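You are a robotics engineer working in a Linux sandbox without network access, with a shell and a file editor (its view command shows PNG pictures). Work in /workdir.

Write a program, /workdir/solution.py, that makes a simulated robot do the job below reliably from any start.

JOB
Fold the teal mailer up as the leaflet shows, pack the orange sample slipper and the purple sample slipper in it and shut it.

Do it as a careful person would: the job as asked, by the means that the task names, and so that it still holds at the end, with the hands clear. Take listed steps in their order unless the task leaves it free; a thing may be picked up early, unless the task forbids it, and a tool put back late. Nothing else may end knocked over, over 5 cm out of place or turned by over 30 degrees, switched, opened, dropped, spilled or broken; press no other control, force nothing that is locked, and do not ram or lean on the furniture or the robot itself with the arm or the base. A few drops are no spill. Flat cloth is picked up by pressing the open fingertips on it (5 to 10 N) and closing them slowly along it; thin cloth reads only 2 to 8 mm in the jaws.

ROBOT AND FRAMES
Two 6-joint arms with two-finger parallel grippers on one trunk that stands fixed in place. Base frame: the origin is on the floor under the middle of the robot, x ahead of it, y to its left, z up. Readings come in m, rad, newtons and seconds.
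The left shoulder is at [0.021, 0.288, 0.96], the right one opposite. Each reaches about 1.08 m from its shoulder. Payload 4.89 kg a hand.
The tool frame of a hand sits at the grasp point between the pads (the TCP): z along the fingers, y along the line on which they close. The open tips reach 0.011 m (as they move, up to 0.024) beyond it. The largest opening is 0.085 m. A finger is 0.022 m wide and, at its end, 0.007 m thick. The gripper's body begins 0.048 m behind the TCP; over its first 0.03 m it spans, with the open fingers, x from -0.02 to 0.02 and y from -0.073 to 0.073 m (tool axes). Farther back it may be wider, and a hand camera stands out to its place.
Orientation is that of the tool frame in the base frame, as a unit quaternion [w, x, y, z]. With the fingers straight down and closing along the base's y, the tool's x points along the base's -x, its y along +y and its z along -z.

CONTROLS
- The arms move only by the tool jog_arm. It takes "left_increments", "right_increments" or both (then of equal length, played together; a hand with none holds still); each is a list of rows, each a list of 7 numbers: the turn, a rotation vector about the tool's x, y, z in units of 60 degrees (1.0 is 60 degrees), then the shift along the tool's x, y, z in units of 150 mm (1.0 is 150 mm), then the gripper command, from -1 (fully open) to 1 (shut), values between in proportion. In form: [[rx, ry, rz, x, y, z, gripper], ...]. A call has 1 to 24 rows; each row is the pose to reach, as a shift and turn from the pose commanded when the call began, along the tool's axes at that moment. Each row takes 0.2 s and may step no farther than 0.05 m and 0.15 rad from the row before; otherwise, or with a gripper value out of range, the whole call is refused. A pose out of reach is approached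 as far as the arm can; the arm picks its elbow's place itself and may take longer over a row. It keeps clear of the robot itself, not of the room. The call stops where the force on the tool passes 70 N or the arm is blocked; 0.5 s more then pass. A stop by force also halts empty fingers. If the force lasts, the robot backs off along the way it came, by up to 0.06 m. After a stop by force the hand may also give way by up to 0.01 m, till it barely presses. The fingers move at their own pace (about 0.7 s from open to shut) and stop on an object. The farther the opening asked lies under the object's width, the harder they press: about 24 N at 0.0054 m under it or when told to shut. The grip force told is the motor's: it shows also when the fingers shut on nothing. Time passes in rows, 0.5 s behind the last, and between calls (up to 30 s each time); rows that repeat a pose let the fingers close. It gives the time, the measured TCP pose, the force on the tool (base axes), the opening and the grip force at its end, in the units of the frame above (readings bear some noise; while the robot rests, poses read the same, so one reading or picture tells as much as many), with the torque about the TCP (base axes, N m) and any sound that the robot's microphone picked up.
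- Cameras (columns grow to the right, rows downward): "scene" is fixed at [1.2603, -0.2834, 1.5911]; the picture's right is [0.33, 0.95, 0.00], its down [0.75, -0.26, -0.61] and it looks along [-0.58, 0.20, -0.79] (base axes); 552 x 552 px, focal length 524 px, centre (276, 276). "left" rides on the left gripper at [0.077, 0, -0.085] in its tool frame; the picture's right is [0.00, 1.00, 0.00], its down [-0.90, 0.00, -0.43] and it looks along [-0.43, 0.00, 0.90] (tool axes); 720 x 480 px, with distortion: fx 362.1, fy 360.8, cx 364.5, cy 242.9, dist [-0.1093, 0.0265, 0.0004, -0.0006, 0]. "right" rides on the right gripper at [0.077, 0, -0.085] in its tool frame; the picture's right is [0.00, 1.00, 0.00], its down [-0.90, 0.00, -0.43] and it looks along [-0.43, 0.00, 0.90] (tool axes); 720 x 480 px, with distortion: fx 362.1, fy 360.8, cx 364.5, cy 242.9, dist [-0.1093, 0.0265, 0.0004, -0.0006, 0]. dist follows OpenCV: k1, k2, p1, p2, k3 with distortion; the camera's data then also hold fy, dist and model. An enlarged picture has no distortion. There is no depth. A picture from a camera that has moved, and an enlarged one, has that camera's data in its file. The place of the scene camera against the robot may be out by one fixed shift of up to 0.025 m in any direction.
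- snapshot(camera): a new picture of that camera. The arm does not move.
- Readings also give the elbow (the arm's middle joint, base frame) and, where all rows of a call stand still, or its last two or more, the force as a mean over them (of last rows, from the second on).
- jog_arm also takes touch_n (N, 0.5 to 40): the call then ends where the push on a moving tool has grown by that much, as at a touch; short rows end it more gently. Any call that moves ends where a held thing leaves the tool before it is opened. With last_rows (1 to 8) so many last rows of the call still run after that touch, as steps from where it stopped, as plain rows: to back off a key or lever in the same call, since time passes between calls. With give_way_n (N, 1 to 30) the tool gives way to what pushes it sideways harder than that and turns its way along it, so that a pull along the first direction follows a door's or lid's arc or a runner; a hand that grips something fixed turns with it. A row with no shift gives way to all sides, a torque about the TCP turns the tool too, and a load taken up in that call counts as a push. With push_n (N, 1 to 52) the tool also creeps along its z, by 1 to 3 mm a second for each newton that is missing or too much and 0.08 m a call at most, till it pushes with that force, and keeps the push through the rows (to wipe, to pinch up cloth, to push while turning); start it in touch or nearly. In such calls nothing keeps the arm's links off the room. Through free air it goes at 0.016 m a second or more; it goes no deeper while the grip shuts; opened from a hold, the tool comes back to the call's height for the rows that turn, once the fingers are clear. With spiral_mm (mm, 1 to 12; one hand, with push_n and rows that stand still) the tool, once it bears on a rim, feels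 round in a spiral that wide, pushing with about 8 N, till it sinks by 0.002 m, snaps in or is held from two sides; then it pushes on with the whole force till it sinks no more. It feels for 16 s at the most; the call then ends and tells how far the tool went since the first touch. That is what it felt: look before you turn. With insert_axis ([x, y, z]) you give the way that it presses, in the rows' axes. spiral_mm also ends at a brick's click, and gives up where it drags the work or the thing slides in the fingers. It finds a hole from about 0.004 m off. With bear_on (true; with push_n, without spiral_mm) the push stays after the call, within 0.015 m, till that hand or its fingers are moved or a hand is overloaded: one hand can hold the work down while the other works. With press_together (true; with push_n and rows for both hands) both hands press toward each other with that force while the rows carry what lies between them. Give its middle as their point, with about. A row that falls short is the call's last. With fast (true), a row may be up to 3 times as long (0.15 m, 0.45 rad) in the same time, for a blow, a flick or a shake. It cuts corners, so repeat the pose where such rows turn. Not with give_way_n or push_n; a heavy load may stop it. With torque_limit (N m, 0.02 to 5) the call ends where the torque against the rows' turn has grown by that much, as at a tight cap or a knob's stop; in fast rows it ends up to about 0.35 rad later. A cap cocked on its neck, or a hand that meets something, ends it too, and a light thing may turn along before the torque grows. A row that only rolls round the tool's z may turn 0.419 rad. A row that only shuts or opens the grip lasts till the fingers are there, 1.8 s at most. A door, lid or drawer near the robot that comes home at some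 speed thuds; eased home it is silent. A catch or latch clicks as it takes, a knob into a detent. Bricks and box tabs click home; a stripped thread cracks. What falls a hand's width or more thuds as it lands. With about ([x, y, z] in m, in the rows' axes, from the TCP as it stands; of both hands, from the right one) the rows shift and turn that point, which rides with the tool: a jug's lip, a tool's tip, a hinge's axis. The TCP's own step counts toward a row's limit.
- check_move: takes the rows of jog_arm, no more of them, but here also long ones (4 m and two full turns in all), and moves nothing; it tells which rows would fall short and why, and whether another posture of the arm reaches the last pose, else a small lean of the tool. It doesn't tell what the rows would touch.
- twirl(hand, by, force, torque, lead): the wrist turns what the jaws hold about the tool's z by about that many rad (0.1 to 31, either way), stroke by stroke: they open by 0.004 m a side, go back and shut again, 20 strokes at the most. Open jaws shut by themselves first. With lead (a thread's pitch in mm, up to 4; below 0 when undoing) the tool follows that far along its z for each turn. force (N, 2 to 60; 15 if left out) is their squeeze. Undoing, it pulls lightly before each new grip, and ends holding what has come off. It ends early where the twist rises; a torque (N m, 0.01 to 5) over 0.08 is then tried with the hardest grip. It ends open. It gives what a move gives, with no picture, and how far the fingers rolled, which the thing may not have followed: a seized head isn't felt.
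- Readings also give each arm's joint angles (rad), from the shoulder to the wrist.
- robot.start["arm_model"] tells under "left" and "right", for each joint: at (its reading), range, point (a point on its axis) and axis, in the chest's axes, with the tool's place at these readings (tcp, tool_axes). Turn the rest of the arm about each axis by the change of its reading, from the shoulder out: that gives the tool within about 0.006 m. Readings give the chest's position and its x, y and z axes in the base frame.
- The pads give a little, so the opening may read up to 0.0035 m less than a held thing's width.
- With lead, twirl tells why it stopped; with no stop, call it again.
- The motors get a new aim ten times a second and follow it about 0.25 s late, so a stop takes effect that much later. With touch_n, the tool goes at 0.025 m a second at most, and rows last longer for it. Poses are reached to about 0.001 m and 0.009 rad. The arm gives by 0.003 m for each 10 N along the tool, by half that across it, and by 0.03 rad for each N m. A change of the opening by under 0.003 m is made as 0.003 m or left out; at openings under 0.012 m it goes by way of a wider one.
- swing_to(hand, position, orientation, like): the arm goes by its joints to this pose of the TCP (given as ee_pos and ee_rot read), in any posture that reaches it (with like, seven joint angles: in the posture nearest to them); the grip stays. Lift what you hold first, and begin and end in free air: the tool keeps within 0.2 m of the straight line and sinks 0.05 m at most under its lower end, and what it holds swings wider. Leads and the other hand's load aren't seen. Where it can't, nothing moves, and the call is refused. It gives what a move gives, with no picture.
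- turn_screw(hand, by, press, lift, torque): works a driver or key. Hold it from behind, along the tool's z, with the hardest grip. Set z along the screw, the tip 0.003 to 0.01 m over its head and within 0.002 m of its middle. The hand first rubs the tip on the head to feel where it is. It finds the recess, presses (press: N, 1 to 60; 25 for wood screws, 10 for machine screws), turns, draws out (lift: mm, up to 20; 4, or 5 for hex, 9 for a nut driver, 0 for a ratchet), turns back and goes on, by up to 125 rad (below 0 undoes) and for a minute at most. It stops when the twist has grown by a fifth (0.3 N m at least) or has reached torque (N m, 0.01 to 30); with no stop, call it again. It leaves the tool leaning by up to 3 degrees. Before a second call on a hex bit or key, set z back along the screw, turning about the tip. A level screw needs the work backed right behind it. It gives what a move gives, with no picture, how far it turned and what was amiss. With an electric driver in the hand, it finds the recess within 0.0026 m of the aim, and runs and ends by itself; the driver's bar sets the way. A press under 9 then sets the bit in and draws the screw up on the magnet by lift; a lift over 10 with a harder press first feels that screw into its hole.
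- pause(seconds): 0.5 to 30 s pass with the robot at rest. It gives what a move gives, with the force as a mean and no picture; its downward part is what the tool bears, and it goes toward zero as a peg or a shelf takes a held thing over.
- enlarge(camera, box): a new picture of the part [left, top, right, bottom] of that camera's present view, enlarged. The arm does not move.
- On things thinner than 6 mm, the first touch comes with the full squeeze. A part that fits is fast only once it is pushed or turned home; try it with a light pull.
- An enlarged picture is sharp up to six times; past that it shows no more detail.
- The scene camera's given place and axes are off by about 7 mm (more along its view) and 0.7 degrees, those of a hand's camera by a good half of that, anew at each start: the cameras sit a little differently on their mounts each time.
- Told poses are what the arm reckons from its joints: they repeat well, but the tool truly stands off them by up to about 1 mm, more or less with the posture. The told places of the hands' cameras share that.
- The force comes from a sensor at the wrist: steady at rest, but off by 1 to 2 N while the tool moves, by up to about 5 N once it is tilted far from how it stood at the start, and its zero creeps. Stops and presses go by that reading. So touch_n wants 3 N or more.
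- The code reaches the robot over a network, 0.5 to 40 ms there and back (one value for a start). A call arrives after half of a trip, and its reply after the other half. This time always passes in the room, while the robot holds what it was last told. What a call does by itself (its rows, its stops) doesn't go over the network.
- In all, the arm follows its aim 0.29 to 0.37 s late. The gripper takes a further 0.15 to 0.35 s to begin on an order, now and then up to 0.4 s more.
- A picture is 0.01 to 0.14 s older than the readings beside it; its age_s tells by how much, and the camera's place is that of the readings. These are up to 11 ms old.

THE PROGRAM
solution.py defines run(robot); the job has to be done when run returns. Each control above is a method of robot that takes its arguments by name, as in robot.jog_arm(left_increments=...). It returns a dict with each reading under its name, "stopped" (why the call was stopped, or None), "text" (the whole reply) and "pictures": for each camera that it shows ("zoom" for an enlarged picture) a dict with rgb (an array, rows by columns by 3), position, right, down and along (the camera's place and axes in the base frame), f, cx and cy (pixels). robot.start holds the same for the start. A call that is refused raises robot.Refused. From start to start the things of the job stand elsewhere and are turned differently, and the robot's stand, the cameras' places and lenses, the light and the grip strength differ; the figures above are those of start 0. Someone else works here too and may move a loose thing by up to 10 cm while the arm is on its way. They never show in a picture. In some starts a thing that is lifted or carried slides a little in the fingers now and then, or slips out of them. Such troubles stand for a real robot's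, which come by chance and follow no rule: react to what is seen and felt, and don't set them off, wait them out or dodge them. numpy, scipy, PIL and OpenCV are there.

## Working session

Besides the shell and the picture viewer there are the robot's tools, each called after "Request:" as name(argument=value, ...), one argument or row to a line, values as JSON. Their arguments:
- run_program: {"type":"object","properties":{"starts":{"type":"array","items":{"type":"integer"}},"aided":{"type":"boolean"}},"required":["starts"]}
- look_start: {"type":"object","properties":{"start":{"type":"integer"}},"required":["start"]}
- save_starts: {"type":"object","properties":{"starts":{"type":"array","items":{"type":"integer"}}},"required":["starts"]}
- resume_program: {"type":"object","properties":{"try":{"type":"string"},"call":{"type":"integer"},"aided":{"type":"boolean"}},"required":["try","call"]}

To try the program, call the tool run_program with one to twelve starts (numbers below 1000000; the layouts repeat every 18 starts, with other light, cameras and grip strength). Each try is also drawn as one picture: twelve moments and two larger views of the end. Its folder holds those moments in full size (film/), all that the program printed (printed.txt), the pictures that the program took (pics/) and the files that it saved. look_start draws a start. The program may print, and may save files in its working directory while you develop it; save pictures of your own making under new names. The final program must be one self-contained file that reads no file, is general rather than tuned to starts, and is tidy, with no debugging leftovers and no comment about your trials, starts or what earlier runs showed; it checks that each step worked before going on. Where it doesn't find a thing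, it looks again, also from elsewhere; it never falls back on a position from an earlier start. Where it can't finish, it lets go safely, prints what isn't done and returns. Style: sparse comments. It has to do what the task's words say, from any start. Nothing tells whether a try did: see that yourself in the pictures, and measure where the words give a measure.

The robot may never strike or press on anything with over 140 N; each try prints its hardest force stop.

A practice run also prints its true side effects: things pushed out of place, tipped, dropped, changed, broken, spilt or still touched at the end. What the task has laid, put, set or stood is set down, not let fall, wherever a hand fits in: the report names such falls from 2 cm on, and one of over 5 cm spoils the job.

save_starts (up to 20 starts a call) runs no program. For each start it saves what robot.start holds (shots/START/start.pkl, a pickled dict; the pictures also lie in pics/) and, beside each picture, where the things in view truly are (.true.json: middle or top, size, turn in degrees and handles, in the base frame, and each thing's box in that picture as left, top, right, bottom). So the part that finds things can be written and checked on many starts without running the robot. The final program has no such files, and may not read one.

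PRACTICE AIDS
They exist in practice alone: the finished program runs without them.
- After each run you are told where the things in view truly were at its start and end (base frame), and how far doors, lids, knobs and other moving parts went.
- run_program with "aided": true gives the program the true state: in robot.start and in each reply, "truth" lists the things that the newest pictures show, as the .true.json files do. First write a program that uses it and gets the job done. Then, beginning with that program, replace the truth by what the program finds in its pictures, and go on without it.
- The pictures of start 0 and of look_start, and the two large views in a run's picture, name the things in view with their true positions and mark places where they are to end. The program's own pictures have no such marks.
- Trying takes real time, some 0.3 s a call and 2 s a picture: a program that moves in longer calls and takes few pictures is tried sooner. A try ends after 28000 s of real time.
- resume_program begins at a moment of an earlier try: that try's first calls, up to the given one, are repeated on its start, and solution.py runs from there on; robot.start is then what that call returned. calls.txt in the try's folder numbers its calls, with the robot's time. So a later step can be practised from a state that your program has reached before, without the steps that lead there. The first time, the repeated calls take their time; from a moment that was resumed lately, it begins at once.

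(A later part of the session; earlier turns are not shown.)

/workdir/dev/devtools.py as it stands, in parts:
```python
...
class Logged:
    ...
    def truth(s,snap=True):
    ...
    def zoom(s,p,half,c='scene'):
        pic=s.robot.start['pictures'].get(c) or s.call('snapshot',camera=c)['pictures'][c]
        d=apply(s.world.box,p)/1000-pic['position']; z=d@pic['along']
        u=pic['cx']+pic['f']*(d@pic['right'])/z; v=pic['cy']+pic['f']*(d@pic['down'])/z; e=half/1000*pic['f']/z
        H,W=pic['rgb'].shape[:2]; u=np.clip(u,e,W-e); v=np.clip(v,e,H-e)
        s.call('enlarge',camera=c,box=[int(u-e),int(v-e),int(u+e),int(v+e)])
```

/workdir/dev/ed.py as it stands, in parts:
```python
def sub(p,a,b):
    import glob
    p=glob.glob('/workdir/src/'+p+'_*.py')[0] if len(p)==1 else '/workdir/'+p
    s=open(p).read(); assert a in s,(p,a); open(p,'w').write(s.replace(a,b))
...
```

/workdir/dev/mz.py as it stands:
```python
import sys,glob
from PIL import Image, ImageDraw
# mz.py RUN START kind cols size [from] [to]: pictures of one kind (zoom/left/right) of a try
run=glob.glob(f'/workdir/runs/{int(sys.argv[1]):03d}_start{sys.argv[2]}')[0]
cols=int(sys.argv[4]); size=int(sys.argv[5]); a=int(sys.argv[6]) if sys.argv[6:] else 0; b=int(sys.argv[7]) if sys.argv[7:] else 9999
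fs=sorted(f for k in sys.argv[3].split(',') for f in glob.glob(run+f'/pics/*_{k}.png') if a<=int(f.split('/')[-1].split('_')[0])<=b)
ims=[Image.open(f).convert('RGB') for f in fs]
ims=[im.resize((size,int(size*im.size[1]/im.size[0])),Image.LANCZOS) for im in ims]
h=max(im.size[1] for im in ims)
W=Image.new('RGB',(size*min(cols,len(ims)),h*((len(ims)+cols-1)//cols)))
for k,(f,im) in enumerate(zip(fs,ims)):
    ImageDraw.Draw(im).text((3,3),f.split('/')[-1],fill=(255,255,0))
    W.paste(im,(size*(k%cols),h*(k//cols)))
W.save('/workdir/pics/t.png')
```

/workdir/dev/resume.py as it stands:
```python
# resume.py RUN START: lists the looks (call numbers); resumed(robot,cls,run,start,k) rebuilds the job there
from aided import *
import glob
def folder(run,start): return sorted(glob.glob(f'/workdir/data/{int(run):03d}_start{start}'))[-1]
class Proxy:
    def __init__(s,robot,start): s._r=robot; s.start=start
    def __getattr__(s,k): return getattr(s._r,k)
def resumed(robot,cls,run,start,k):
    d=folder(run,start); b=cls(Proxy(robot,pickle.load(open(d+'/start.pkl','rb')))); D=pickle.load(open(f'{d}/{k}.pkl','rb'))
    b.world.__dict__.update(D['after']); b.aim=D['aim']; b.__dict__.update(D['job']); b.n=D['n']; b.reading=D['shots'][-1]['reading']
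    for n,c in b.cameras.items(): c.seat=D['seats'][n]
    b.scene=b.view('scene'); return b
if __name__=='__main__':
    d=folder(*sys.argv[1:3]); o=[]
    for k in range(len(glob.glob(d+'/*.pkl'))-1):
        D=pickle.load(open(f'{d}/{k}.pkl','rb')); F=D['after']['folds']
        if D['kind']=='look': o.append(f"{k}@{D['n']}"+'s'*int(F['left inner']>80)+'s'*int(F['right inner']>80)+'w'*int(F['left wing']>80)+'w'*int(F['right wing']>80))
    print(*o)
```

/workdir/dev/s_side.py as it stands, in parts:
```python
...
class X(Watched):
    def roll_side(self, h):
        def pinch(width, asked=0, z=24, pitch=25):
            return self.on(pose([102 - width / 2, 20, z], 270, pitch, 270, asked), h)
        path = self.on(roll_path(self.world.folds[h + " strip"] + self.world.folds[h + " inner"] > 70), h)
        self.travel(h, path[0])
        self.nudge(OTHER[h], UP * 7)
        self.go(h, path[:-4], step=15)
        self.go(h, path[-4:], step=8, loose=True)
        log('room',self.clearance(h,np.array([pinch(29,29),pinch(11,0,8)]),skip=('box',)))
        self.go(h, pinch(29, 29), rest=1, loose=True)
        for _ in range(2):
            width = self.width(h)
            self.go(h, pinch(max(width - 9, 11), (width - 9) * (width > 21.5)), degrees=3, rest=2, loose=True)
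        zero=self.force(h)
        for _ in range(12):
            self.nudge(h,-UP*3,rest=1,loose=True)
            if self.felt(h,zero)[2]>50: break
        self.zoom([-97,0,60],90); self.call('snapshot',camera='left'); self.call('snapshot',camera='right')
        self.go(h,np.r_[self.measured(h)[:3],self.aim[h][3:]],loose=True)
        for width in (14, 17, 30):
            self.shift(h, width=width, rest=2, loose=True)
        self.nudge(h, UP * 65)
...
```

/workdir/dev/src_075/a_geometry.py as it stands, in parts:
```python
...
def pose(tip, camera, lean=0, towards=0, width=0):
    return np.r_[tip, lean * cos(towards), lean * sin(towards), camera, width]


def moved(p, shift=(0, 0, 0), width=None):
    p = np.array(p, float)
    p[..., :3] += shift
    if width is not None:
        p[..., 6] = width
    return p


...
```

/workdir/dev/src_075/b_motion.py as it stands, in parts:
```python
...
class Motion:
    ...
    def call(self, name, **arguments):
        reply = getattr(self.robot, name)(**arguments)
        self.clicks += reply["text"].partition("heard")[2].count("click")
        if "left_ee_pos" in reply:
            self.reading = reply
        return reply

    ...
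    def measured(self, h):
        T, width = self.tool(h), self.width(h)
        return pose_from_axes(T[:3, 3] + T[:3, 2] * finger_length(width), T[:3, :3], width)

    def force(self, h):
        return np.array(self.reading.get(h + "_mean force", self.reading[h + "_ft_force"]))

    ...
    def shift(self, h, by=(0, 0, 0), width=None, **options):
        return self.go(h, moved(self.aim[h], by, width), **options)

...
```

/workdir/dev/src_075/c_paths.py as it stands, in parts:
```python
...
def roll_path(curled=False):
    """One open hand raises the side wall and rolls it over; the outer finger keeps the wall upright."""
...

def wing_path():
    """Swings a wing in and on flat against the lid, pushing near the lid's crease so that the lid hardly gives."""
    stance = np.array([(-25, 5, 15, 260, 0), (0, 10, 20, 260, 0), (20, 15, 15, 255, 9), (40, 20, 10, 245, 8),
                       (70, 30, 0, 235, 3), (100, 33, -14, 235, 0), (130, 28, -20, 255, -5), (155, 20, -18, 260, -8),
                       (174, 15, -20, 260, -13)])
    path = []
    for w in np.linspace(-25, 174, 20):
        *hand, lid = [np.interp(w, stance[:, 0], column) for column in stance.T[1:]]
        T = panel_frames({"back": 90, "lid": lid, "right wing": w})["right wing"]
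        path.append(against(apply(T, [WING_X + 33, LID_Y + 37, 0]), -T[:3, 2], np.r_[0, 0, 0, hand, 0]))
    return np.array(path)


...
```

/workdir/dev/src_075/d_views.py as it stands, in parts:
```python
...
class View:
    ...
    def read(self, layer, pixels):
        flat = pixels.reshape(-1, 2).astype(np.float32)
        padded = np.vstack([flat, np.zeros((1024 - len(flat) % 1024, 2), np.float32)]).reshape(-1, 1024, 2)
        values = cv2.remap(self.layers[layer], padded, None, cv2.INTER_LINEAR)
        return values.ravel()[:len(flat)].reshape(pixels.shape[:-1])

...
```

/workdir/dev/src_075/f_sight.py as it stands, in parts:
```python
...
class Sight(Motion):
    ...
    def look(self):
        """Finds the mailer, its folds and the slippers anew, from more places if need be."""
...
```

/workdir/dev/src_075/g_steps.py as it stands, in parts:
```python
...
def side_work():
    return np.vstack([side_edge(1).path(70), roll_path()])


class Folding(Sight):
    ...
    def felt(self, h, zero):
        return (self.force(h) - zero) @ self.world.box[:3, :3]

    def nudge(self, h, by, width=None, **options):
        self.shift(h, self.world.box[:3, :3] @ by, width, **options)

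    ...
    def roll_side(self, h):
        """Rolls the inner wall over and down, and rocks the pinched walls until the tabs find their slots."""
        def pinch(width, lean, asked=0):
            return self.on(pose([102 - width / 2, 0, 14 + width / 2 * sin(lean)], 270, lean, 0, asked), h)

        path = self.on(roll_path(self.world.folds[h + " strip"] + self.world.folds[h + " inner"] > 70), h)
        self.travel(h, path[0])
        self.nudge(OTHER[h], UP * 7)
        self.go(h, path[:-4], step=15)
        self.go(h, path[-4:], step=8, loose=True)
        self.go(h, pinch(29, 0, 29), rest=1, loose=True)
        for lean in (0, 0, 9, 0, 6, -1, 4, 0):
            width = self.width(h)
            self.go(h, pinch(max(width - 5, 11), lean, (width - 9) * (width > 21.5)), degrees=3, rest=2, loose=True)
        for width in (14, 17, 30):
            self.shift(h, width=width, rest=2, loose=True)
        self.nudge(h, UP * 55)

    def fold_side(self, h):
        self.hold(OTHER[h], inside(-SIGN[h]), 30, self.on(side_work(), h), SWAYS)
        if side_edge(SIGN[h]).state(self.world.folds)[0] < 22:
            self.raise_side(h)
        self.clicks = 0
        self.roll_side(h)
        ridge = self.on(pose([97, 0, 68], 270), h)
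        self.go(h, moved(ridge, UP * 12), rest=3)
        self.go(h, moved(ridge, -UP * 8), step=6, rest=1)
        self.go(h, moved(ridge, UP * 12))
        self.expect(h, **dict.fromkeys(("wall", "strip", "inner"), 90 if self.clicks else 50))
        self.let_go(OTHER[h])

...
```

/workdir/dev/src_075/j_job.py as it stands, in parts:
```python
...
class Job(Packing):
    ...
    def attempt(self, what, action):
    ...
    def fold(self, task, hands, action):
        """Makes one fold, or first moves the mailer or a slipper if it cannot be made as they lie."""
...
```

Request:
resume_program(
  try="076_start181",
  call=440,
  aided=true,
)

```text
start 181: the program ran to its end; ended at 826 s after 36 calls; force stops 0; side effects: none; picture: runs/077_start181/film.png
truly, at the start (base frame, m): teal mailer middle [0.662, -0.501, 0.741], turned -53.0 degrees; orange sample slipper middle [0.421, -0.221, 0.761], turned 97.0 degrees; teal mailer inside top [0.666, -0.498, 0.743], turned -53.0 degrees; purple sample slipper middle [0.932, -0.678, 0.761], turned 154.0 degrees; teal mailer left front ear middle [0.506, -0.459, 0.741], turned to -0.0 degrees (shut 90.0, open 0.0); teal mailer front wall middle [0.583, -0.561, 0.741], turned to 0.0 degrees (shut 90.0, open 0.0); teal mailer left outer wall middle [0.582, -0.394, 0.741], turned to 0.0 degrees (shut 90.0, open 0.0); teal mailer left wall top middle [0.56, -0.366, 0.741], turned to 0.0 degrees (shut 90.0, open 0.0); teal mailer left inner wall middle [0.539, -0.338, 0.741], turned to 0.0 degrees (shut 90.0, open 0.0); mailer leaflet middle [0.909, -0.122, 0.873], turned -47.0 degrees; teal mailer left back ear middle [0.664, -0.339, 0.741], turned to 0.0 degrees (shut 90.0, open 0.0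); teal mailer left lid wing middle [0.753, -0.289, 0.741], turned to 0.0 degrees (shut 90.0, open 0.0); teal mailer right front ear middle [0.661, -0.662, 0.741], turned to -0.0 degrees (shut 90.0, open 0.0); teal mailer back wall middle [0.742, -0.44, 0.741], turned to -0.0 degrees (shut 90.0, open 0.0); teal mailer right outer wall middle [0.743, -0.607, 0.741], turned to 0.0 degrees (shut 90.0, open 0.0)
truly, at the end (base frame, m): teal mailer middle [0.501, -0.193, 0.741], turned -81.0 degrees; orange sample slipper middle [0.711, 0.058, 0.761], turned -50.0 degrees; teal mailer inside top [0.505, -0.193, 0.743], turned -81.0 degrees; purple sample slipper middle [0.932, -0.678, 0.761], turned 154.0 degrees; teal mailer left wall top middle [0.486, -0.097, 0.807], turned to 80.1 degrees (shut 90.0, open 0.0); teal mailer right back ear middle [0.554, -0.285, 0.774], turned to 87.0 degrees (shut 90.0, open 0.0); teal mailer right front ear middle [0.48, -0.297, 0.772], turned to 87.2 degrees (shut 90.0, open 0.0); teal mailer left inner wall middle [0.487, -0.1, 0.776], turned to 99.2 degrees (shut 90.0, open 0.0); teal mailer left outer wall middle [0.486, -0.093, 0.774], turned to 89.7 degrees (shut 90.0, open 0.0); teal mailer back wall middle [0.569, -0.183, 0.774], turned to 88.0 degrees (shut 90.0, open 0.0); teal mailer left front ear middle [0.45, -0.102, 0.772], turned to 89.6 degrees (shut 90.0, open 0.0); teal mailer left lid wing middle [0.555, -0.07, 0.874], turned to 0.6 degrees (shut 90.0, open 0.0); teal mailer front wall middle [0.435, -0.203, 0.774], turned to 91.1 degrees (shut 90.0, open 0.0); teal mailer right outer wall middle [0.521, -0.325, 0.742], turned to 0.0 degrees (shut 90.0, open 0.0); teal mailer lid middle [0.572, -0.183, 0.872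], turned to 0.1 degrees (shut 90.0, open 0.0); teal mailer right wall top middle [0.526, -0.361, 0.742], turned to 0.1 degrees (shut 90.0, open 0.0)
truly, parts that move: teal mailer left front ear turns from 90 (shut) to 0 (open) degrees: -0 at the start, -78.9 to 166.1 on the way, 89.6 at the end; teal mailer front wall turns from 90 (shut) to 0 (open) degrees: 0 at the start, 0 to 162.2 on the way, 91.1 at the end; teal mailer left outer wall turns from 90 (shut) to 0 (open) degrees: 0 at the start, 0 to 90.4 on the way, 89.7 at the end; teal mailer left wall top turns from 90 (shut) to 0 (open) degrees: 0 at the start, 0 to 80.1 on the way, 80.1 at the end; teal mailer left inner wall turns from 90 (shut) to 0 (open) degrees: 0 at the start, 0 to 120.2 on the way, 99.2 at the end; teal mailer left back ear turns from 90 (shut) to 0 (open) degrees: 0 at the start, -64.2 to 170.7 on the way, 89.6 at the end; teal mailer left lid wing turns from 90 (shut) to 0 (open) degrees: 0 at the start, 0 to 0.7 on the way, 0.6 at the end; teal mailer right front ear turns from 90 (shut) to 0 (open) degrees: -0 at the start, -78.9 to 167.2 on the way, 87.2 at the end
```

```bash
cd /workdir; sed -e 's/ \+/ /g' -e 's/\[ /[/g' -e 's/ [lr][fb]e=[0-9]*//g' runs/077_start181/log.txt | tail -32 | cut -c1-190; python3 dev/mz.py 077 181 zoom,left,right 3 520 20 999
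```

```text
#446 nudge<press R[40.5 5.4 4.5] f[-1.2 -3.3 18.5] w0 F=91 B=88 lI=71 | BOX [-0.8 -2.5 0.8] 0.6 tilt 0 
#447 nudge<press R[40.5 5.5 4.4] f[0.1 -2.4 30.6] w0 F=91 B=88 lI=71 | BOX [-0.8 -2.5 0.8] 0.6 tilt 0 
#448 travel<travel L[-139.5 0.2 53. ] f[0.5 0.4 -1. ] w85 (r f[0. -3. 31.]) F=91 B=88 lO=51 lT=43 lI=71 | BOX [-0.8 -2.5 0.8] 0.6 tilt 0 
#449 nudge<roll_side R[40.5 5.5 4.6] f[1.4 0.8 13.2] w0 F=91 B=88 lO=51 lT=43 lI=71 | BOX [-0.8 -2.5 0.8] 0.6 tilt 0 
#450 roll_side<fold_side L[-78. 0.3 61.4] f[-1.2 -0.6 -0.6] w58 (r f[1. 1. 13.]) F=91 B=88 lO=88 lT=43 lI=71 | BOX [-0.8 -2.5 0.8] 0.6 tilt 0 
#451 roll_side<fold_side L[-82.7 -0. 16. ] f[-0.4 -0.7 2. ] w45 (r f[1. 1. 13.]) F=91 B=88 lO=88 lT=54 lI=91 | BOX [-0.8 -2.5 0.8] 0.6 tilt 0 
room [20.4 4.4]
#452 roll_side<fold_side L[-87.6 20.3 25.4] f[-0.5 0.3 -0.3] w29 (r f[3. 2. 13.]) F=91 B=88 lO=90 lT=57 lI=100 | BOX [0.7 0.3 0.8] -2.4 tilt 0 
#453 roll_side<fold_side L[-91.8 20.2 24.9] f[-2.4 1.5 -0.1] w20 (r f[3. 1. 13.]) F=91 B=88 lO=90 lT=60 lI=107 | BOX [0.7 0.3 0.8] -2.4 tilt 0 
#454 roll_side<fold_side L[-96.8 19.9 23.7] f[-4.3 0.1 -1. ] w10 (r f[3. 2. 13.]) F=91 B=88 lO=90 lT=64 lI=116 | BOX [0.7 0.3 0.8] -2.4 tilt 0 
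#455 nudge<roll_side L[-96.7 19.9 23.7] f[-6.1 0.4 5.8] w10 (r f[3. 2. 12.]) F=91 B=88 lO=90 lT=64 lI=116 | BOX [0.7 0.3 0.8] -2.4 tilt 0 
#456 nudge<roll_side L[-96.7 19.9 23.7] f[-8.1 -0.1 12.2] w10 (r f[3. 2. 12.]) F=91 B=88 lO=90 lT=64 lI=116 | BOX [0.7 0.3 0.8] -2.4 tilt 0 
#457 nudge<roll_side L[-96.7 19.9 23.7] f[-10.2 -0.6 18.6] w10 (r f[4. 2. 12.]) F=91 B=88 lO=90 lT=64 lI=116 | BOX [0.7 0.3 0.8] -2.4 tilt 0 
#458 nudge<roll_side L[-96.7 19.9 23.6] f[-11.2 -1.6 25.2] w10 (r f[4. 2. 12.]) F=91 B=88 lO=90 lT=64 lI=116 | BOX [0.7 0.3 0.8] -2.4 tilt 0 
#459 nudge<roll_side L[-96.6 19.9 23.6] f[-13. -2.5 31.1] w10 (r f[4. 3. 12.]) F=91 B=88 lO=90 lT=64 lI=116 | BOX [0.7 0.3 0.8] -2.4 tilt 0 
#460 nudge<roll_side L[-96.7 19.9 23.6] f[-14. -3.1 35.3] w10 (r f[4. 3. 12.]) F=91 B=88 lO=90 lT=64 lI=116 | BOX [0.7 0.3 0.8] -2.4 tilt 0 
#461 nudge<roll_side L[-96.7 19.9 23.5] f[-15.1 -4.5 41.8] w10 (r f[4. 3. 11.]) F=91 B=88 lO=90 lT=64 lI=116 | BOX [0.7 0.3 0.8] -2.4 tilt 0 
#462 nudge<roll_side L[-96.5 19.8 23.4] f[-16.8 -4.6 47.1] w10 (r f[4. 3. 11.]) F=91 B=88 lO=90 lT=66 lI=114 | BOX [0.7 0.3 0.8] -2.4 tilt 0 
#463 nudge<roll_side L[-96.5 20.4 20.8] f[-17.5 -4.5 49. ] w10 (r f[4. 3. 11.]) F=91 B=88 lO=90 lT=72 lI=108 | BOX [0.7 0.3 0.8] -2.4 tilt 0 
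#464 nudge<roll_side L[-96.4 20.5 17.8] f[-17.4 -4.2 49.5] w10 (r f[5. 3. 11.]) F=91 B=88 lO=90 lT=74 lI=106 | BOX [0.7 0.3 0.8] -2.4 tilt 0 
#465 zoom<roll_side enlarge scene F=91 B=88 lO=90 lT=74 lI=106 | BOX [0.7 0.3 0.8] -2.4 tilt 0
#466 roll_side<fold_side snapshot left F=91 B=88 lO=90 lT=74 lI=106 | BOX [0.7 0.3 0.8] -2.4 tilt 0
#467 roll_side<fold_side snapshot right F=91 B=88 lO=90 lT=74 lI=106 | BOX [0.7 0.3 0.8] -2.4 tilt 0
#468 roll_side<fold_side L[-96.5 20.2 17.7] f[-4.5 -1.2 -1.4] w10 (r f[4. 1. 13.]) F=91 B=88 lO=90 lT=75 lI=105 | BOX [0.7 0.3 1.8] -1.4 tilt 0 
#469 roll_side<fold_side L[-95.3 20.1 18. ] f[-0. 1. -1.3] w14 (r f[4. 1. 13.]) F=91 B=88 lO=90 lT=73 lI=106 | BOX [0.7 0.3 0.8] -1.4 tilt 0 
#470 roll_side<fold_side L[-95.4 19.9 18.2] f[0. 1. -1.3] w17 (r f[4. 1. 13.]) F=91 B=88 lO=90 lT=73 lI=106 | BOX [0.7 0.3 0.8] -1.4 tilt 0 
#471 roll_side<fold_side L[-96. 20.2 18. ] f[0.3 0.6 -1.1] w30 (r f[3. 1. 13.]) F=91 B=88 lO=90 lT=73 lI=106 | BOX [0.7 0.3 0.8] -1.4 tilt 0 
#472 nudge<roll_side L[-95.6 20. 83.1] f[0.7 1.2 -1.3] w30 (r f[4. 1. 12.]) F=91 B=88 lO=90 lT=73 lI=106 | BOX [0.7 0.3 0.8] -1.4 tilt 0 
#473 fold_side<fold_side L[-96.4 -0.6 80.8] f[0.3 -1. 0.2] w0 (r f[3. 1. 13.]) F=91 B=88 lO=90 lT=73 lI=106 | BOX [0.7 0.3 0.8] -1.4 tilt 0 
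#474 fold_side<fold_side L[-94.9 -0.5 67.4] f[-1.2 -4. 16.4] w0 (r f[4. 2. 12.]) F=91 B=88 lO=90 lT=80 lI=99 | BOX [0.7 0.3 0.8] -1.4 tilt 0 heard: click, click
#475 fold_side<fold_side L[-96.1 -0.1 80. ] f[-0.1 -1.1 0.3] w0 (r f[4. 1. 13.]) F=91 B=88 lO=90 lT=80 lI=99 | BOX [0.7 0.3 0.8] -1.4 tilt 0 
#476 let_go<fold_side R[41.6 6.5 17. ] f[0.1 0.8 -1.3] w0 F=91 B=88 lO=90 lT=80 lI=99 | BOX [0.7 0.3 0.8] -1.4 tilt 0 
```

View /workdir/pics/t.png

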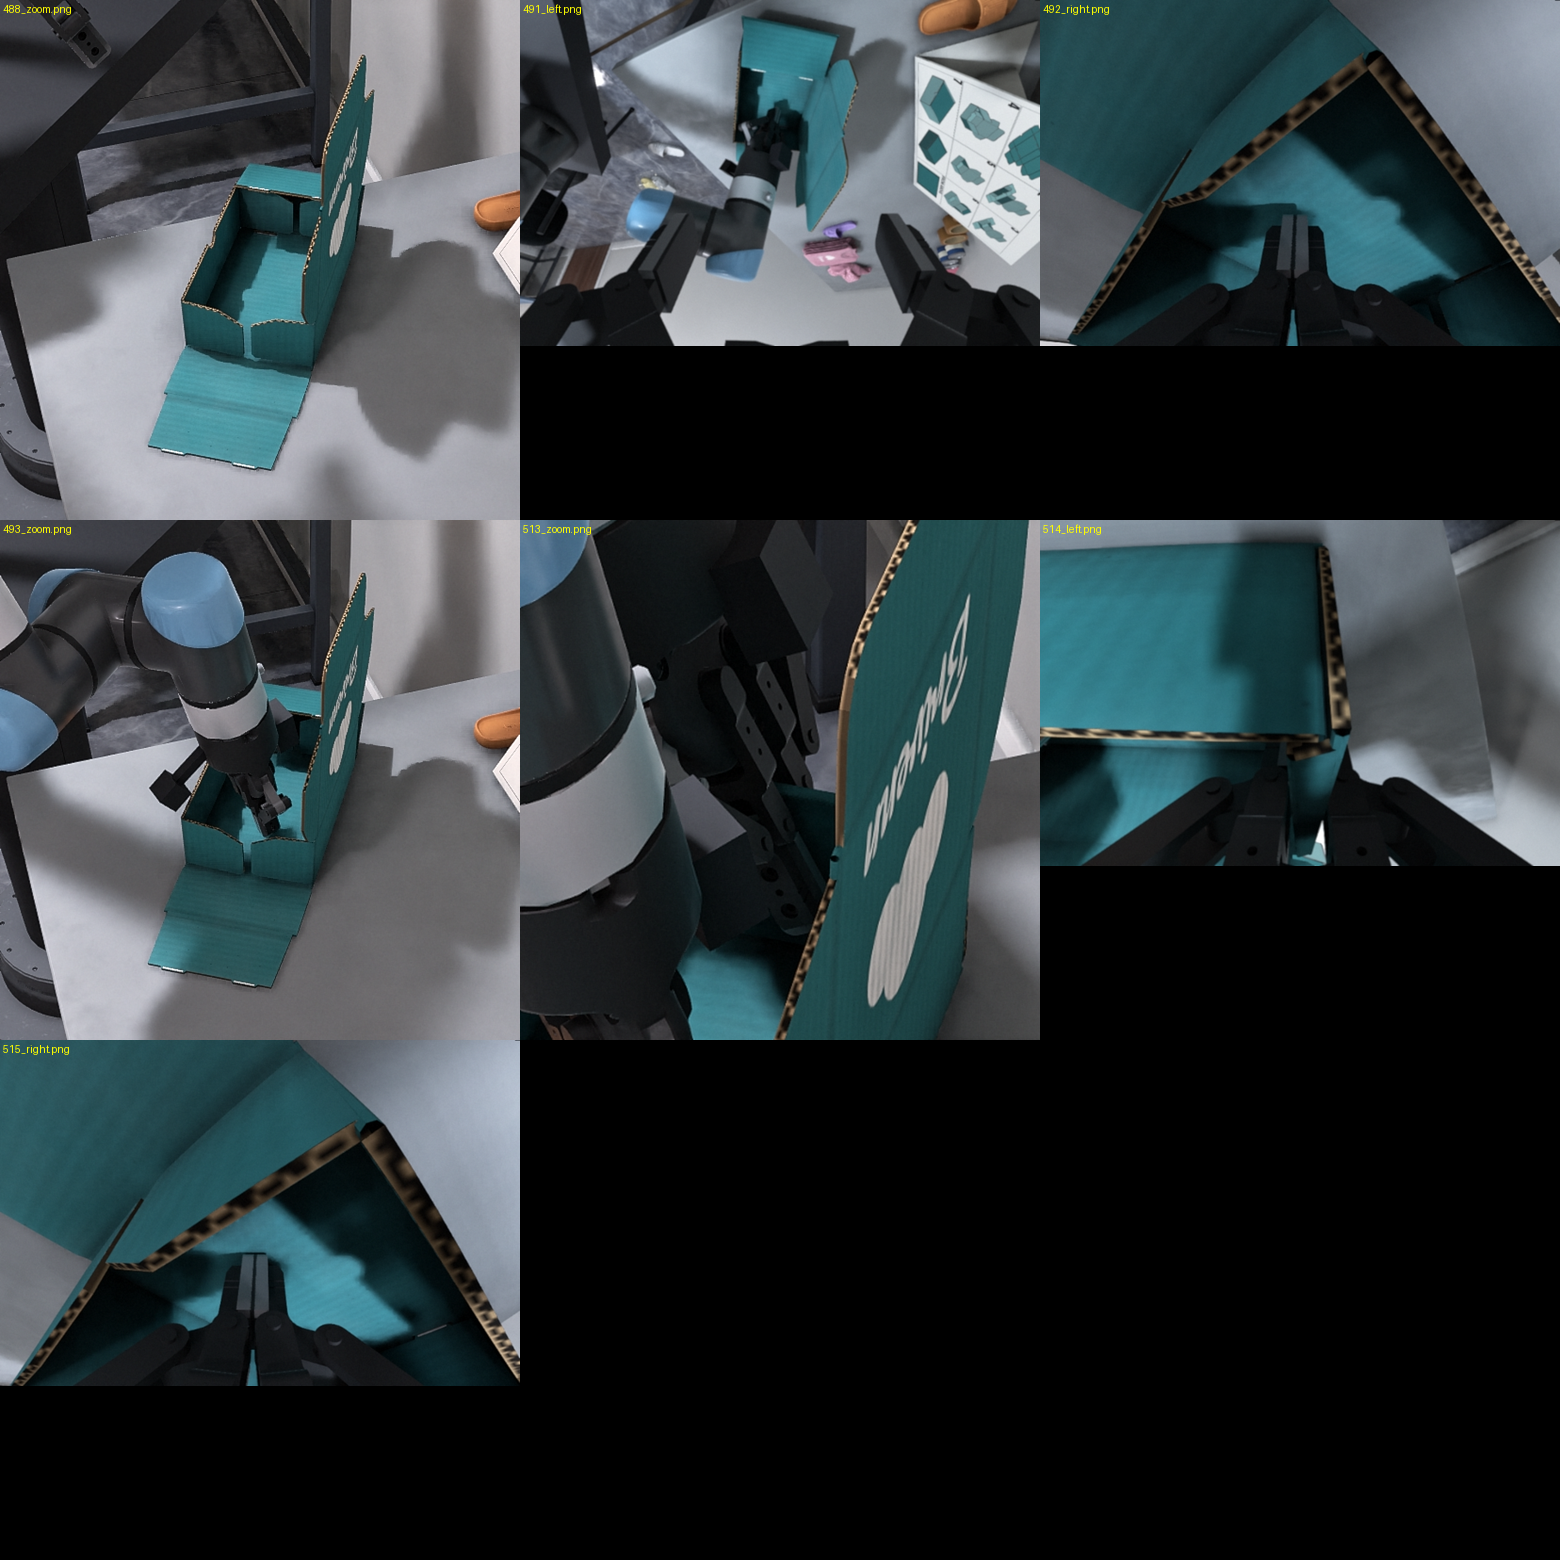

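```bash
cd /workdir && python3 - <<'E'
s=open('dev/s_side.py').read()
a=s.index("        self.go(h, pinch(29, 29)"); b=s.index("        self.zoom(")
s=s[:a]+'''        self.go(h, pinch(29, 29,18), rest=1, loose=True)
        self.go(h, pinch(20, 20,18), rest=2, loose=True)
        self.go(h, pinch(12, 12,18), rest=2, loose=True)
        zero=self.force(h)
        for _ in range(12):
            self.nudge(h,-UP*2.5,rest=1,loose=True)
            if self.felt(h,zero)[2]>28: break
        self.shift(h,width=0,rest=3,loose=True)
'''+s[b:]
open('dev/s_side.py','w').write(s)
E
```

```text
(no output)
```

Request:
resume_program(
  try="076_start181",
  call=440,
  aided=true,
)

```text
start 181: the program ran to its end; ended at 828 s after 38 calls; force stops 0; side effects: none; picture: runs/078_start181/film.png
truly, at the start (base frame, m): teal mailer middle [0.662, -0.501, 0.741], turned -53.0 degrees; orange sample slipper middle [0.421, -0.221, 0.761], turned 97.0 degrees; teal mailer inside top [0.666, -0.498, 0.743], turned -53.0 degrees; purple sample slipper middle [0.932, -0.678, 0.761], turned 154.0 degrees; teal mailer left front ear middle [0.506, -0.459, 0.741], turned to -0.0 degrees (shut 90.0, open 0.0); teal mailer front wall middle [0.583, -0.561, 0.741], turned to 0.0 degrees (shut 90.0, open 0.0); teal mailer left outer wall middle [0.582, -0.394, 0.741], turned to 0.0 degrees (shut 90.0, open 0.0); teal mailer left wall top middle [0.56, -0.366, 0.741], turned to 0.0 degrees (shut 90.0, open 0.0); teal mailer left inner wall middle [0.539, -0.338, 0.741], turned to 0.0 degrees (shut 90.0, open 0.0); mailer leaflet middle [0.909, -0.122, 0.873], turned -47.0 degrees; teal mailer left back ear middle [0.664, -0.339, 0.741], turned to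 0.0 degrees (shut 90.0, open 0.0); teal mailer left lid wing middle [0.753, -0.289, 0.741], turned to 0.0 degrees (shut 90.0, open 0.0); teal mailer right front ear middle [0.661, -0.662, 0.741], turned to -0.0 degrees (shut 90.0, open 0.0); teal mailer back wall middle [0.742, -0.44, 0.741], turned to -0.0 degrees (shut 90.0, open 0.0); teal mailer right outer wall middle [0.743, -0.607, 0.741], turned to 0.0 degrees (shut 90.0, open 0.0)
truly, at the end (base frame, m): teal mailer middle [0.499, -0.193, 0.741], turned -81.0 degrees; orange sample slipper middle [0.711, 0.058, 0.761], turned -50.0 degrees; teal mailer inside top [0.503, -0.192, 0.743], turned -81.0 degrees; purple sample slipper middle [0.932, -0.678, 0.761], turned 154.0 degrees; teal mailer left wall top middle [0.483, -0.096, 0.807], turned to 80.3 degrees (shut 90.0, open 0.0); teal mailer right back ear middle [0.553, -0.284, 0.774], turned to 87.0 degrees (shut 90.0, open 0.0); teal mailer right front ear middle [0.479, -0.296, 0.772], turned to 87.2 degrees (shut 90.0, open 0.0); teal mailer left inner wall middle [0.484, -0.1, 0.776], turned to 99.0 degrees (shut 90.0, open 0.0); teal mailer left outer wall middle [0.483, -0.093, 0.774], turned to 89.6 degrees (shut 90.0, open 0.0); teal mailer back wall middle [0.567, -0.182, 0.774], turned to 88.0 degrees (shut 90.0, open 0.0); teal mailer left lid wing middle [0.551, -0.069, 0.874], turned to 0.6 degrees (shut 90.0, open 0.0); teal mailer left front ear middle [0.447, -0.102, 0.772], turned to 89.6 degrees (shut 90.0, open 0.0); teal mailer front wall middle [0.433, -0.204, 0.774], turned to 91.0 degrees (shut 90.0, open 0.0); teal mailer right outer wall middle [0.52, -0.325, 0.742], turned to 0.0 degrees (shut 90.0, open 0.0); teal mailer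 lid middle [0.57, -0.181, 0.872], turned to 0.1 degrees (shut 90.0, open 0.0); teal mailer right wall top middle [0.526, -0.36, 0.742], turned to 0.1 degrees (shut 90.0, open 0.0)
truly, parts that move: teal mailer left front ear turns from 90 (shut) to 0 (open) degrees: -0 at the start, -0 to 90 on the way, 89.6 at the end; teal mailer front wall turns from 90 (shut) to 0 (open) degrees: 0 at the start, 0 to 91 on the way, 91 at the end; teal mailer left outer wall turns from 90 (shut) to 0 (open) degrees: 0 at the start, 0 to 90.4 on the way, 89.6 at the end; teal mailer left wall top turns from 90 (shut) to 0 (open) degrees: 0 at the start, 0 to 80.3 on the way, 80.3 at the end; teal mailer left inner wall turns from 90 (shut) to 0 (open) degrees: 0 at the start, 0 to 113.2 on the way, 99 at the end; teal mailer left back ear turns from 90 (shut) to 0 (open) degrees: 0 at the start, 0 to 90.1 on the way, 89.6 at the end; teal mailer left lid wing turns from 90 (shut) to 0 (open) degrees: 0 at the start, 0 to 0.6 on the way, 0.6 at the end; teal mailer right front ear turns from 90 (shut) to 0 (open) degrees: -0 at the start, -0 to 87.3 on the way, 87.2 at the end
```

```bash
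cd /workdir && cat > dev/q.sh <<'E'
# q.sh RUN N: the last N lines of a log, shortened
sed -e 's/ \+/ /g' -e 's/\[ /[/g' -e 's/ [lr][fb]e=[0-9]*//g' -e 's/<[a-z_]*//' -e 's/ tilt 0//' /workdir/runs/$1_start*/log.txt | tail -$2 | cut -c1-190
E
sh dev/q.sh 078 26
```

```text
#453 roll_side L[-87.4 19.6 19.9] f[-3.9 -1.8 1.3] w29 (r f[3. 2. 13.]) F=91 B=88 lO=90 lT=58 lI=101 | BOX [0.5 -0.7 0.8] -1.4 
#454 roll_side L[-92.5 20.1 19.4] f[-3.7 0.6 1.6] w19 (r f[3. 1. 13.]) F=91 B=88 lO=90 lT=60 lI=109 | BOX [0.5 -0.7 0.8] -1.4 
#455 roll_side L[-95.8 20.5 18.7] f[-3.5 0.1 0.1] w12 (r f[3. 1. 13.]) F=91 B=88 lO=90 lT=63 lI=113 | BOX [0.5 -0.7 0.8] -1.4 
#456 nudge L[-95.9 20.5 17.2] f[0.5 1. -2.2] w12 F=91 B=88 lO=90 lT=64 lI=113 | BOX [0.5 -0.7 1.8] -1.4 STOP stopped in row 2 (left hand): the held thing left the tool; the commanded pose is
#457 nudge L[-96. 20.5 16.1] f[-0.1 1.3 0.6] w12 R[40.7 4.9 4.5] f[5.1 1.9 11.8] w0 F=91 B=88 lO=90 lT=64 lI=113 | BOX [0.5 -0.7 0.8] -1.4 
#458 nudge L[-95.9 20. 13.1] f[-0.5 1.2 -0.2] w12 (r f[5. 2. 12.]) F=91 B=88 lO=90 lT=65 lI=112 | BOX [0.5 -0.7 0.8] -1.4 
#459 nudge L[-95.9 19.8 11.1] f[0.4 1.1 -0.1] w12 (r f[5. 1. 12.]) F=91 B=88 lO=90 lT=65 lI=112 | BOX [0.5 -0.7 0.8] -1.4 
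#460 nudge L[-96. 19.7 9.4] f[-0.5 1.4 2.1] w12 (r f[4. 1. 12.]) F=91 B=88 lO=90 lT=66 lI=112 | BOX [0.5 -0.7 0.8] -1.4 
#461 nudge L[-95.9 19.6 8.6] f[-1.3 1.6 6.9] w12 (r f[5. 2. 12.]) F=91 B=88 lO=90 lT=70 lI=108 | BOX [0.5 -0.7 0.8] -1.4 
#462 nudge L[-95.9 19.4 8.2] f[-3. 0.9 12.9] w12 (r f[5. 2. 12.]) F=91 B=88 lO=90 lT=70 lI=108 | BOX [0.5 -0.7 0.8] -1.4 
#463 nudge L[-95.7 19.2 7.9] f[-4.1 1.3 16.7] w12 (r f[5. 2. 11.]) F=91 B=88 lO=90 lT=70 lI=108 | BOX [0.5 -0.7 0.8] -1.4 
#464 nudge L[-95.6 19.2 7.8] f[-4.8 -1.6 21.8] w12 (r f[5. 2. 11.]) F=91 B=88 lO=90 lT=70 lI=108 | BOX [0.5 -0.7 0.8] -1.4 
#465 nudge L[-95.4 19.3 7.6] f[-7. -2. 28.3] w12 (r f[5. 3. 11.]) F=91 B=88 lO=90 lT=70 lI=108 | BOX [0.5 -0.7 0.8] -1.4 
#466 roll_side L[-97.3 19.2 7.7] f[-8.8 -2.1 29.4] w10 (r f[5. 2. 11.]) F=91 B=88 lO=90 lT=70 lI=110 | BOX [0.5 -0.7 0.8] -1.4 
#467 zoom enlarge scene F=91 B=88 lO=90 lT=70 lI=110 | BOX [0.5 -0.7 0.8] -1.4
#468 roll_side snapshot left F=91 B=88 lO=90 lT=70 lI=110 | BOX [0.5 -0.7 0.8] -1.4
#469 roll_side snapshot right F=91 B=88 lO=90 lT=70 lI=110 | BOX [0.5 -0.7 0.8] -1.4
#470 roll_side L[-97.5 18.7 7.8] f[-0.9 2.1 2.3] w10 (r f[5. 1. 12.]) F=91 B=88 lO=90 lT=71 lI=110 | BOX [0.4 -1.7 0.8] -1.4 
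#471 roll_side L[-97.7 19. 8.2] f[-0.1 3. 1.6] w14 (r f[4. 1. 12.]) F=91 B=88 lO=90 lT=71 lI=108 | BOX [0.4 -1.7 0.8] -1.4 
#472 roll_side L[-97.6 18.9 8.2] f[0.7 2.3 1.7] w17 (r f[4. 1. 12.]) F=91 B=88 lO=90 lT=71 lI=108 | BOX [0.4 -1.7 0.8] -1.4 
#473 roll_side L[-96.5 18.7 8.8] f[-1.1 1.5 4. ] w30 (r f[4. 1. 12.]) F=91 B=88 lO=90 lT=72 lI=107 | BOX [0.4 -1.7 0.8] -1.4 
#474 nudge L[-97.2 19.5 72.2] f[-0.3 1.3 -1.2] w30 (r f[5. 1. 12.]) F=91 B=88 lO=90 lT=72 lI=107 | BOX [0.4 -1.7 0.8] -1.4 
#475 fold_side L[-97.1 0.5 80.1] f[0.3 -1.5 -0.1] w0 (r f[4. 1. 12.]) F=91 B=88 lO=90 lT=72 lI=107 | BOX [0.4 -1.7 0.8] -1.4 
#476 fold_side L[-96.1 0.3 67.3] f[-1.7 -3.5 15.9] w0 (r f[4. 1. 12.]) F=91 B=88 lO=90 lT=80 lI=99 | BOX [0.4 -1.7 0.8] -1.4 heard: click, click
#477 fold_side L[-97. 0. 79.7] f[0.5 -1.3 -0.3] w0 (r f[4. 1. 12.]) F=91 B=88 lO=90 lT=80 lI=99 | BOX [0.4 -1.7 0.8] -1.4 
#478 let_go R[40.1 4.4 15.4] f[-0.2 1.2 -1.3] w0 F=91 B=88 lO=90 lT=80 lI=99 | BOX [0.4 -1.7 0.8] -1.4 
```

```bash
cd /workdir && cat dev/ed.py && cat > dev/a.py <<'E'
from ed import *
sub('c','''def wing_path():''','''def seating_path():
    """The inner finger keeps the tabs over their slots while the tipped hand's palm presses on the ridge."""
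    return np.array([pose([x, 20, z], 270, 32, 270, 14) for x, z in ((98, 24), (103.5, 22), (103.5, 1))])


def wing_path():''')
sub('g','''roll_path()])''','''roll_path(), seating_path()])''')
sub('g','''        for width in (14, 17, 30):
            self.shift(h, width=width, rest=2, loose=True)
        self.nudge(h, UP * 55)
''','''        self.shift(h, width=14, rest=2, loose=True)
        if not self.clicks:
            path = self.on(seating_path(), h)
            self.go(h, path, step=7, rest=2, loose=True)
            self.go(h, path[0], step=7, loose=True)
        for width in (17, 30):
            self.shift(h, width=width, rest=2, loose=True)
        self.nudge(h, UP * 55)
''')
sub('g','moved(ridge, -UP * 8)','moved(ridge, -UP * 12)')
E
cd dev && python3 a.py && cat > s_side.py <<'E'
from resume import *
class X(Watched):
    def go(self,h,*path,**k):
        if k.get('step')==7 and k.get('rest'):
            p=np.vstack(path)
            for q in np.vstack([p[:1],np.linspace(p[1],p[2],7)]): super().go(h,q,**k)
        else: return super().go(h,*path,**k)
def run(robot):
    b=resumed(robot,X,76,181,32)
    b.attempt('folding the left side',lambda:b.fold_side('left'))
E
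```

```text
def sub(p,a,b):
    import glob
    p=glob.glob('/workdir/src/'+p+'_*.py')[0] if len(p)==1 else '/workdir/'+p
    s=open(p).read(); assert a in s,(p,a); open(p,'w').write(s.replace(a,b))
def swap(p,a,z,b):
    import glob
    p=glob.glob('/workdir/src/'+p+'_*.py')[0] if len(p)==1 else '/workdir/'+p
    s=open(p).read(); i=s.index(a); j=s.index(z,i+1) if z else len(s); open(p,'w').write(s[:i]+b+s[j:])
```

Request:
resume_program(
  try="076_start181",
  call=440,
  aided=true,
)

```text
start 181: the program ran to its end; ended at 836 s after 38 calls; force stops 0; side effects: none; picture: runs/079_start181/film.png
truly, at the start (base frame, m): teal mailer middle [0.662, -0.501, 0.741], turned -53.0 degrees; orange sample slipper middle [0.421, -0.221, 0.761], turned 97.0 degrees; teal mailer inside top [0.666, -0.498, 0.743], turned -53.0 degrees; purple sample slipper middle [0.932, -0.678, 0.761], turned 154.0 degrees; teal mailer left front ear middle [0.506, -0.459, 0.741], turned to -0.0 degrees (shut 90.0, open 0.0); teal mailer front wall middle [0.583, -0.561, 0.741], turned to 0.0 degrees (shut 90.0, open 0.0); teal mailer left outer wall middle [0.582, -0.394, 0.741], turned to 0.0 degrees (shut 90.0, open 0.0); teal mailer left wall top middle [0.56, -0.366, 0.741], turned to 0.0 degrees (shut 90.0, open 0.0); teal mailer left inner wall middle [0.539, -0.338, 0.741], turned to 0.0 degrees (shut 90.0, open 0.0); mailer leaflet middle [0.909, -0.122, 0.873], turned -47.0 degrees; teal mailer left back ear middle [0.664, -0.339, 0.741], turned to 0.0 degrees (shut 90.0, open 0.0); teal mailer left lid wing middle [0.753, -0.289, 0.741], turned to 0.0 degrees (shut 90.0, open 0.0); teal mailer right front ear middle [0.661, -0.662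, 0.741], turned to -0.0 degrees (shut 90.0, open 0.0); teal mailer back wall middle [0.742, -0.44, 0.741], turned to -0.0 degrees (shut 90.0, open 0.0); teal mailer right outer wall middle [0.743, -0.607, 0.741], turned to 0.0 degrees (shut 90.0, open 0.0)
truly, at the end (base frame, m): teal mailer middle [0.498, -0.193, 0.741], turned -79.0 degrees; orange sample slipper middle [0.711, 0.058, 0.761], turned -50.0 degrees; teal mailer inside top [0.502, -0.193, 0.743], turned -79.0 degrees; purple sample slipper middle [0.932, -0.678, 0.761], turned 154.0 degrees; teal mailer left wall top middle [0.48, -0.097, 0.807], turned to 84.8 degrees (shut 90.0, open 0.0); teal mailer right back ear middle [0.553, -0.284, 0.774], turned to 86.9 degrees (shut 90.0, open 0.0); teal mailer right front ear middle [0.48, -0.297, 0.772], turned to 87.2 degrees (shut 90.0, open 0.0); teal mailer left inner wall middle [0.481, -0.101, 0.775], turned to 94.5 degrees (shut 90.0, open 0.0); teal mailer left outer wall middle [0.479, -0.094, 0.774], turned to 89.6 degrees (shut 90.0, open 0.0); teal mailer left lid wing middle [0.547, -0.068, 0.874], turned to 0.6 degrees (shut 90.0, open 0.0); teal mailer back wall middle [0.565, -0.181, 0.774], turned to 88.1 degrees (shut 90.0, open 0.0); teal mailer left back ear middle [0.517, -0.09, 0.774], turned to 89.6 degrees (shut 90.0, open 0.0); teal mailer left front ear middle [0.444, -0.104, 0.772], turned to 89.6 degrees (shut 90.0, open 0.0); teal mailer front wall middle [0.432, -0.206, 0.774], turned to 91.0 degrees (shut 90.0, open 0.0); teal mailer right outer wall middle [0.522, -0.325, 0.742], turned to 0.0 degrees (shut 90.0, open 0.0); teal mailer lid middle [0.568, -0.18, 0.872], turned to 0.1 degrees (shut 90.0, open 0.0)
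truly, parts that move: teal mailer left front ear turns from 90 (shut) to 0 (open) degrees: -0 at the start, -0 to 90 on the way, 89.6 at the end; teal mailer front wall turns from 90 (shut) to 0 (open) degrees: 0 at the start, 0 to 91 on the way, 91 at the end; teal mailer left outer wall turns from 90 (shut) to 0 (open) degrees: 0 at the start, 0 to 90.4 on the way, 89.6 at the end; teal mailer left wall top turns from 90 (shut) to 0 (open) degrees: 0 at the start, 0 to 85.9 on the way, 84.8 at the end; teal mailer left inner wall turns from 90 (shut) to 0 (open) degrees: 0 at the start, 0 to 120.1 on the way, 94.5 at the end; teal mailer left back ear turns from 90 (shut) to 0 (open) degrees: 0 at the start, 0 to 90.1 on the way, 89.6 at the end; teal mailer left lid wing turns from 90 (shut) to 0 (open) degrees: 0 at the start, 0 to 0.6 on the way, 0.6 at the end; teal mailer right front ear turns from 90 (shut) to 0 (open) degrees: -0 at the start, -0 to 87.3 on the way, 87.2 at the end
```

```bash
cd /workdir && sh dev/q.sh 079 20
```

```text
#459 roll_side L[-96.6 0.2 14.3] f[-2.3 -0.1 0.3] w9 (r f[-1. -0. 13.]) F=91 B=88 lO=90 lT=65 lI=115 | BOX [1.2 -2.9 0.8] 0.6 
#460 roll_side L[-96. 0.4 14.5] f[3. 0.9 0.3] w10 (r f[-1. -0. 13.]) F=91 B=88 lO=90 lT=61 lI=119 | BOX [1.2 -2.9 0.8] 0.6 
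#461 roll_side L[-96.6 0.4 14.3] f[-2.7 -1.1 0.4] w9 (r f[-0. -0. 13.]) F=91 B=88 lO=90 lT=64 lI=116 | BOX [2.1 -3. 0.8] 0.6 
#462 roll_side L[-95.4 0.7 14.7] f[1.8 -1.4 0.8] w14 (r f[-1. -0. 13.]) F=91 B=88 lO=90 lT=64 lI=112 | BOX [2.1 -3. 0.8] 0.6 
#463 roll_side L[-96.7 20.2 24.6] f[1.1 1.8 -1. ] w14 (r f[-1. -0. 13.]) F=91 B=88 lO=90 lT=64 lI=113 | BOX [2.1 -3. 0.8] 0.6 
#464 roll_side L[-100.5 20.1 23.9] f[7.4 1.4 0.4] w15 (r f[-1. 0. 13.]) F=91 B=88 lO=90 lT=66 lI=114 | BOX [1.2 -2.9 0.8] 0.6 
#465 roll_side L[-101. 19.9 20.5] f[6.9 1.5 2.2] w15 (r f[-1. -1. 13.]) F=91 B=88 lO=90 lT=67 lI=113 | BOX [0.2 -2.7 0.8] 0.6 
#466 roll_side L[-100.7 20. 18.1] f[7.4 2.4 2.6] w15 (r f[-1. -1. 13.]) F=91 B=88 lO=90 lT=67 lI=113 | BOX [0.2 -2.7 0.8] 0.6 
#467 roll_side L[-100.5 20. 14.9] f[4.6 1.4 3.1] w15 (r f[-1. -0. 13.]) F=91 B=88 lO=90 lT=68 lI=112 | BOX [0.2 -2.7 0.8] 0.6 
#468 roll_side L[-100.5 20. 13.7] f[6.4 1.3 8.2] w14 (r f[-1. -0. 13.]) F=91 B=88 lO=90 lT=75 lI=105 | BOX [0.2 -2.7 0.8] 0.6 
#469 roll_side L[-100.5 19.7 12.5] f[4.5 1.4 14.6] w14 (r f[-1. -0. 12.]) F=91 B=88 lO=90 lT=81 lI=100 | BOX [0.2 -2.7 0.8] 0.6 heard: click, click
#470 roll_side L[-100.1 19.3 11.6] f[2.5 1.5 20.8] w14 (r f[-1. 0. 12.]) F=91 B=88 lO=90 lT=85 lI=96 | BOX [0.2 -2.7 0.8] 0.6 
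#471 roll_side L[-97. 20.1 24.2] f[-0.1 1.7 -2.5] w14 (r f[-1. -1. 12.]) F=91 B=88 lO=90 lT=84 lI=96 | BOX [0.2 -2.7 0.8] 0.6 
#472 roll_side L[-97.2 19.9 24.4] f[-0.1 1.6 -2.5] w17 (r f[-1. -1. 13.]) F=91 B=88 lO=90 lT=84 lI=96 | BOX [0.2 -2.7 0.8] 0.6 
#473 roll_side L[-97.2 19.6 24.2] f[-0.1 2.1 -2.5] w30 (r f[-1. -1. 13.]) F=91 B=88 lO=90 lT=84 lI=96 | BOX [0.2 -2.7 0.8] 0.6 
#474 nudge L[-97.2 20. 79.8] f[0.4 2.4 -1.9] w30 (r f[-1. -1. 12.]) F=91 B=88 lO=90 lT=84 lI=96 | BOX [0.2 -2.7 0.8] 0.6 
#475 fold_side L[-96.1 0.1 80.3] f[0.4 -1.4 0.6] w0 (r f[-1. -1. 13.]) F=91 B=88 lO=90 lT=84 lI=96 | BOX [0.2 -2.7 0.8] 0.6 
#476 fold_side L[-95.3 -0.2 66.7] f[-2.9 -4.9 22.9] w0 (r f[-1. 1. 12.]) F=91 B=88 lO=90 lT=86 lI=94 | BOX [0.2 -2.7 0.8] 0.6 
#477 fold_side L[-96. -0.2 80. ] f[-0.1 -0.4 -0.4] w0 (r f[-1. -1. 13.]) F=91 B=88 lO=90 lT=85 lI=94 | BOX [0.2 -2.7 0.8] 0.6 
#478 let_go R[40.3 4.9 17.2] f[0.2 0.7 -0.9] w0 F=91 B=88 lO=90 lT=85 lI=94 | BOX [0.2 -2.7 0.8] 0.6 
```

```bash
cd /workdir; sed -i 's/(103.5, 1))/(103.5, -1))/' src/c_paths.py && cat > dev/s_shut.py <<'E'
from resume import *
class X(Watched):
    def go(self,h,*path,**k):
        if k.get('step')==8 and k.get('rest'):
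            for q in np.vstack(path): super().go(h,q,step=8)
        else: return super().go(h,*path,**k)
def rebuilt(robot,cls=X):
    b=resumed(robot,cls,76,181,34); b.reading=robot.start; b.aim={h:b.measured(h) for h in HANDS}
    b.world.folds.update({f'{h} {n}':90 for h in HANDS for n in ('wall','strip','inner','wing','front ear','back ear')})
    b.call('snapshot',camera='left'); b.call('snapshot',camera='right'); b.truth(); b.world.box[2,3]=b.last_seen[0][2,3]
    b.last_seen=b.world.box,dict(b.world.folds); b.todo=[]; b.look(); return b
def run(robot):
    b=rebuilt(robot)
    b.attempt('shutting',lambda:b.fold('shut',HANDS,b.shut_lid)); b.look()
E
python3 dev/build.py s_shut
```

```text
(no output)
```

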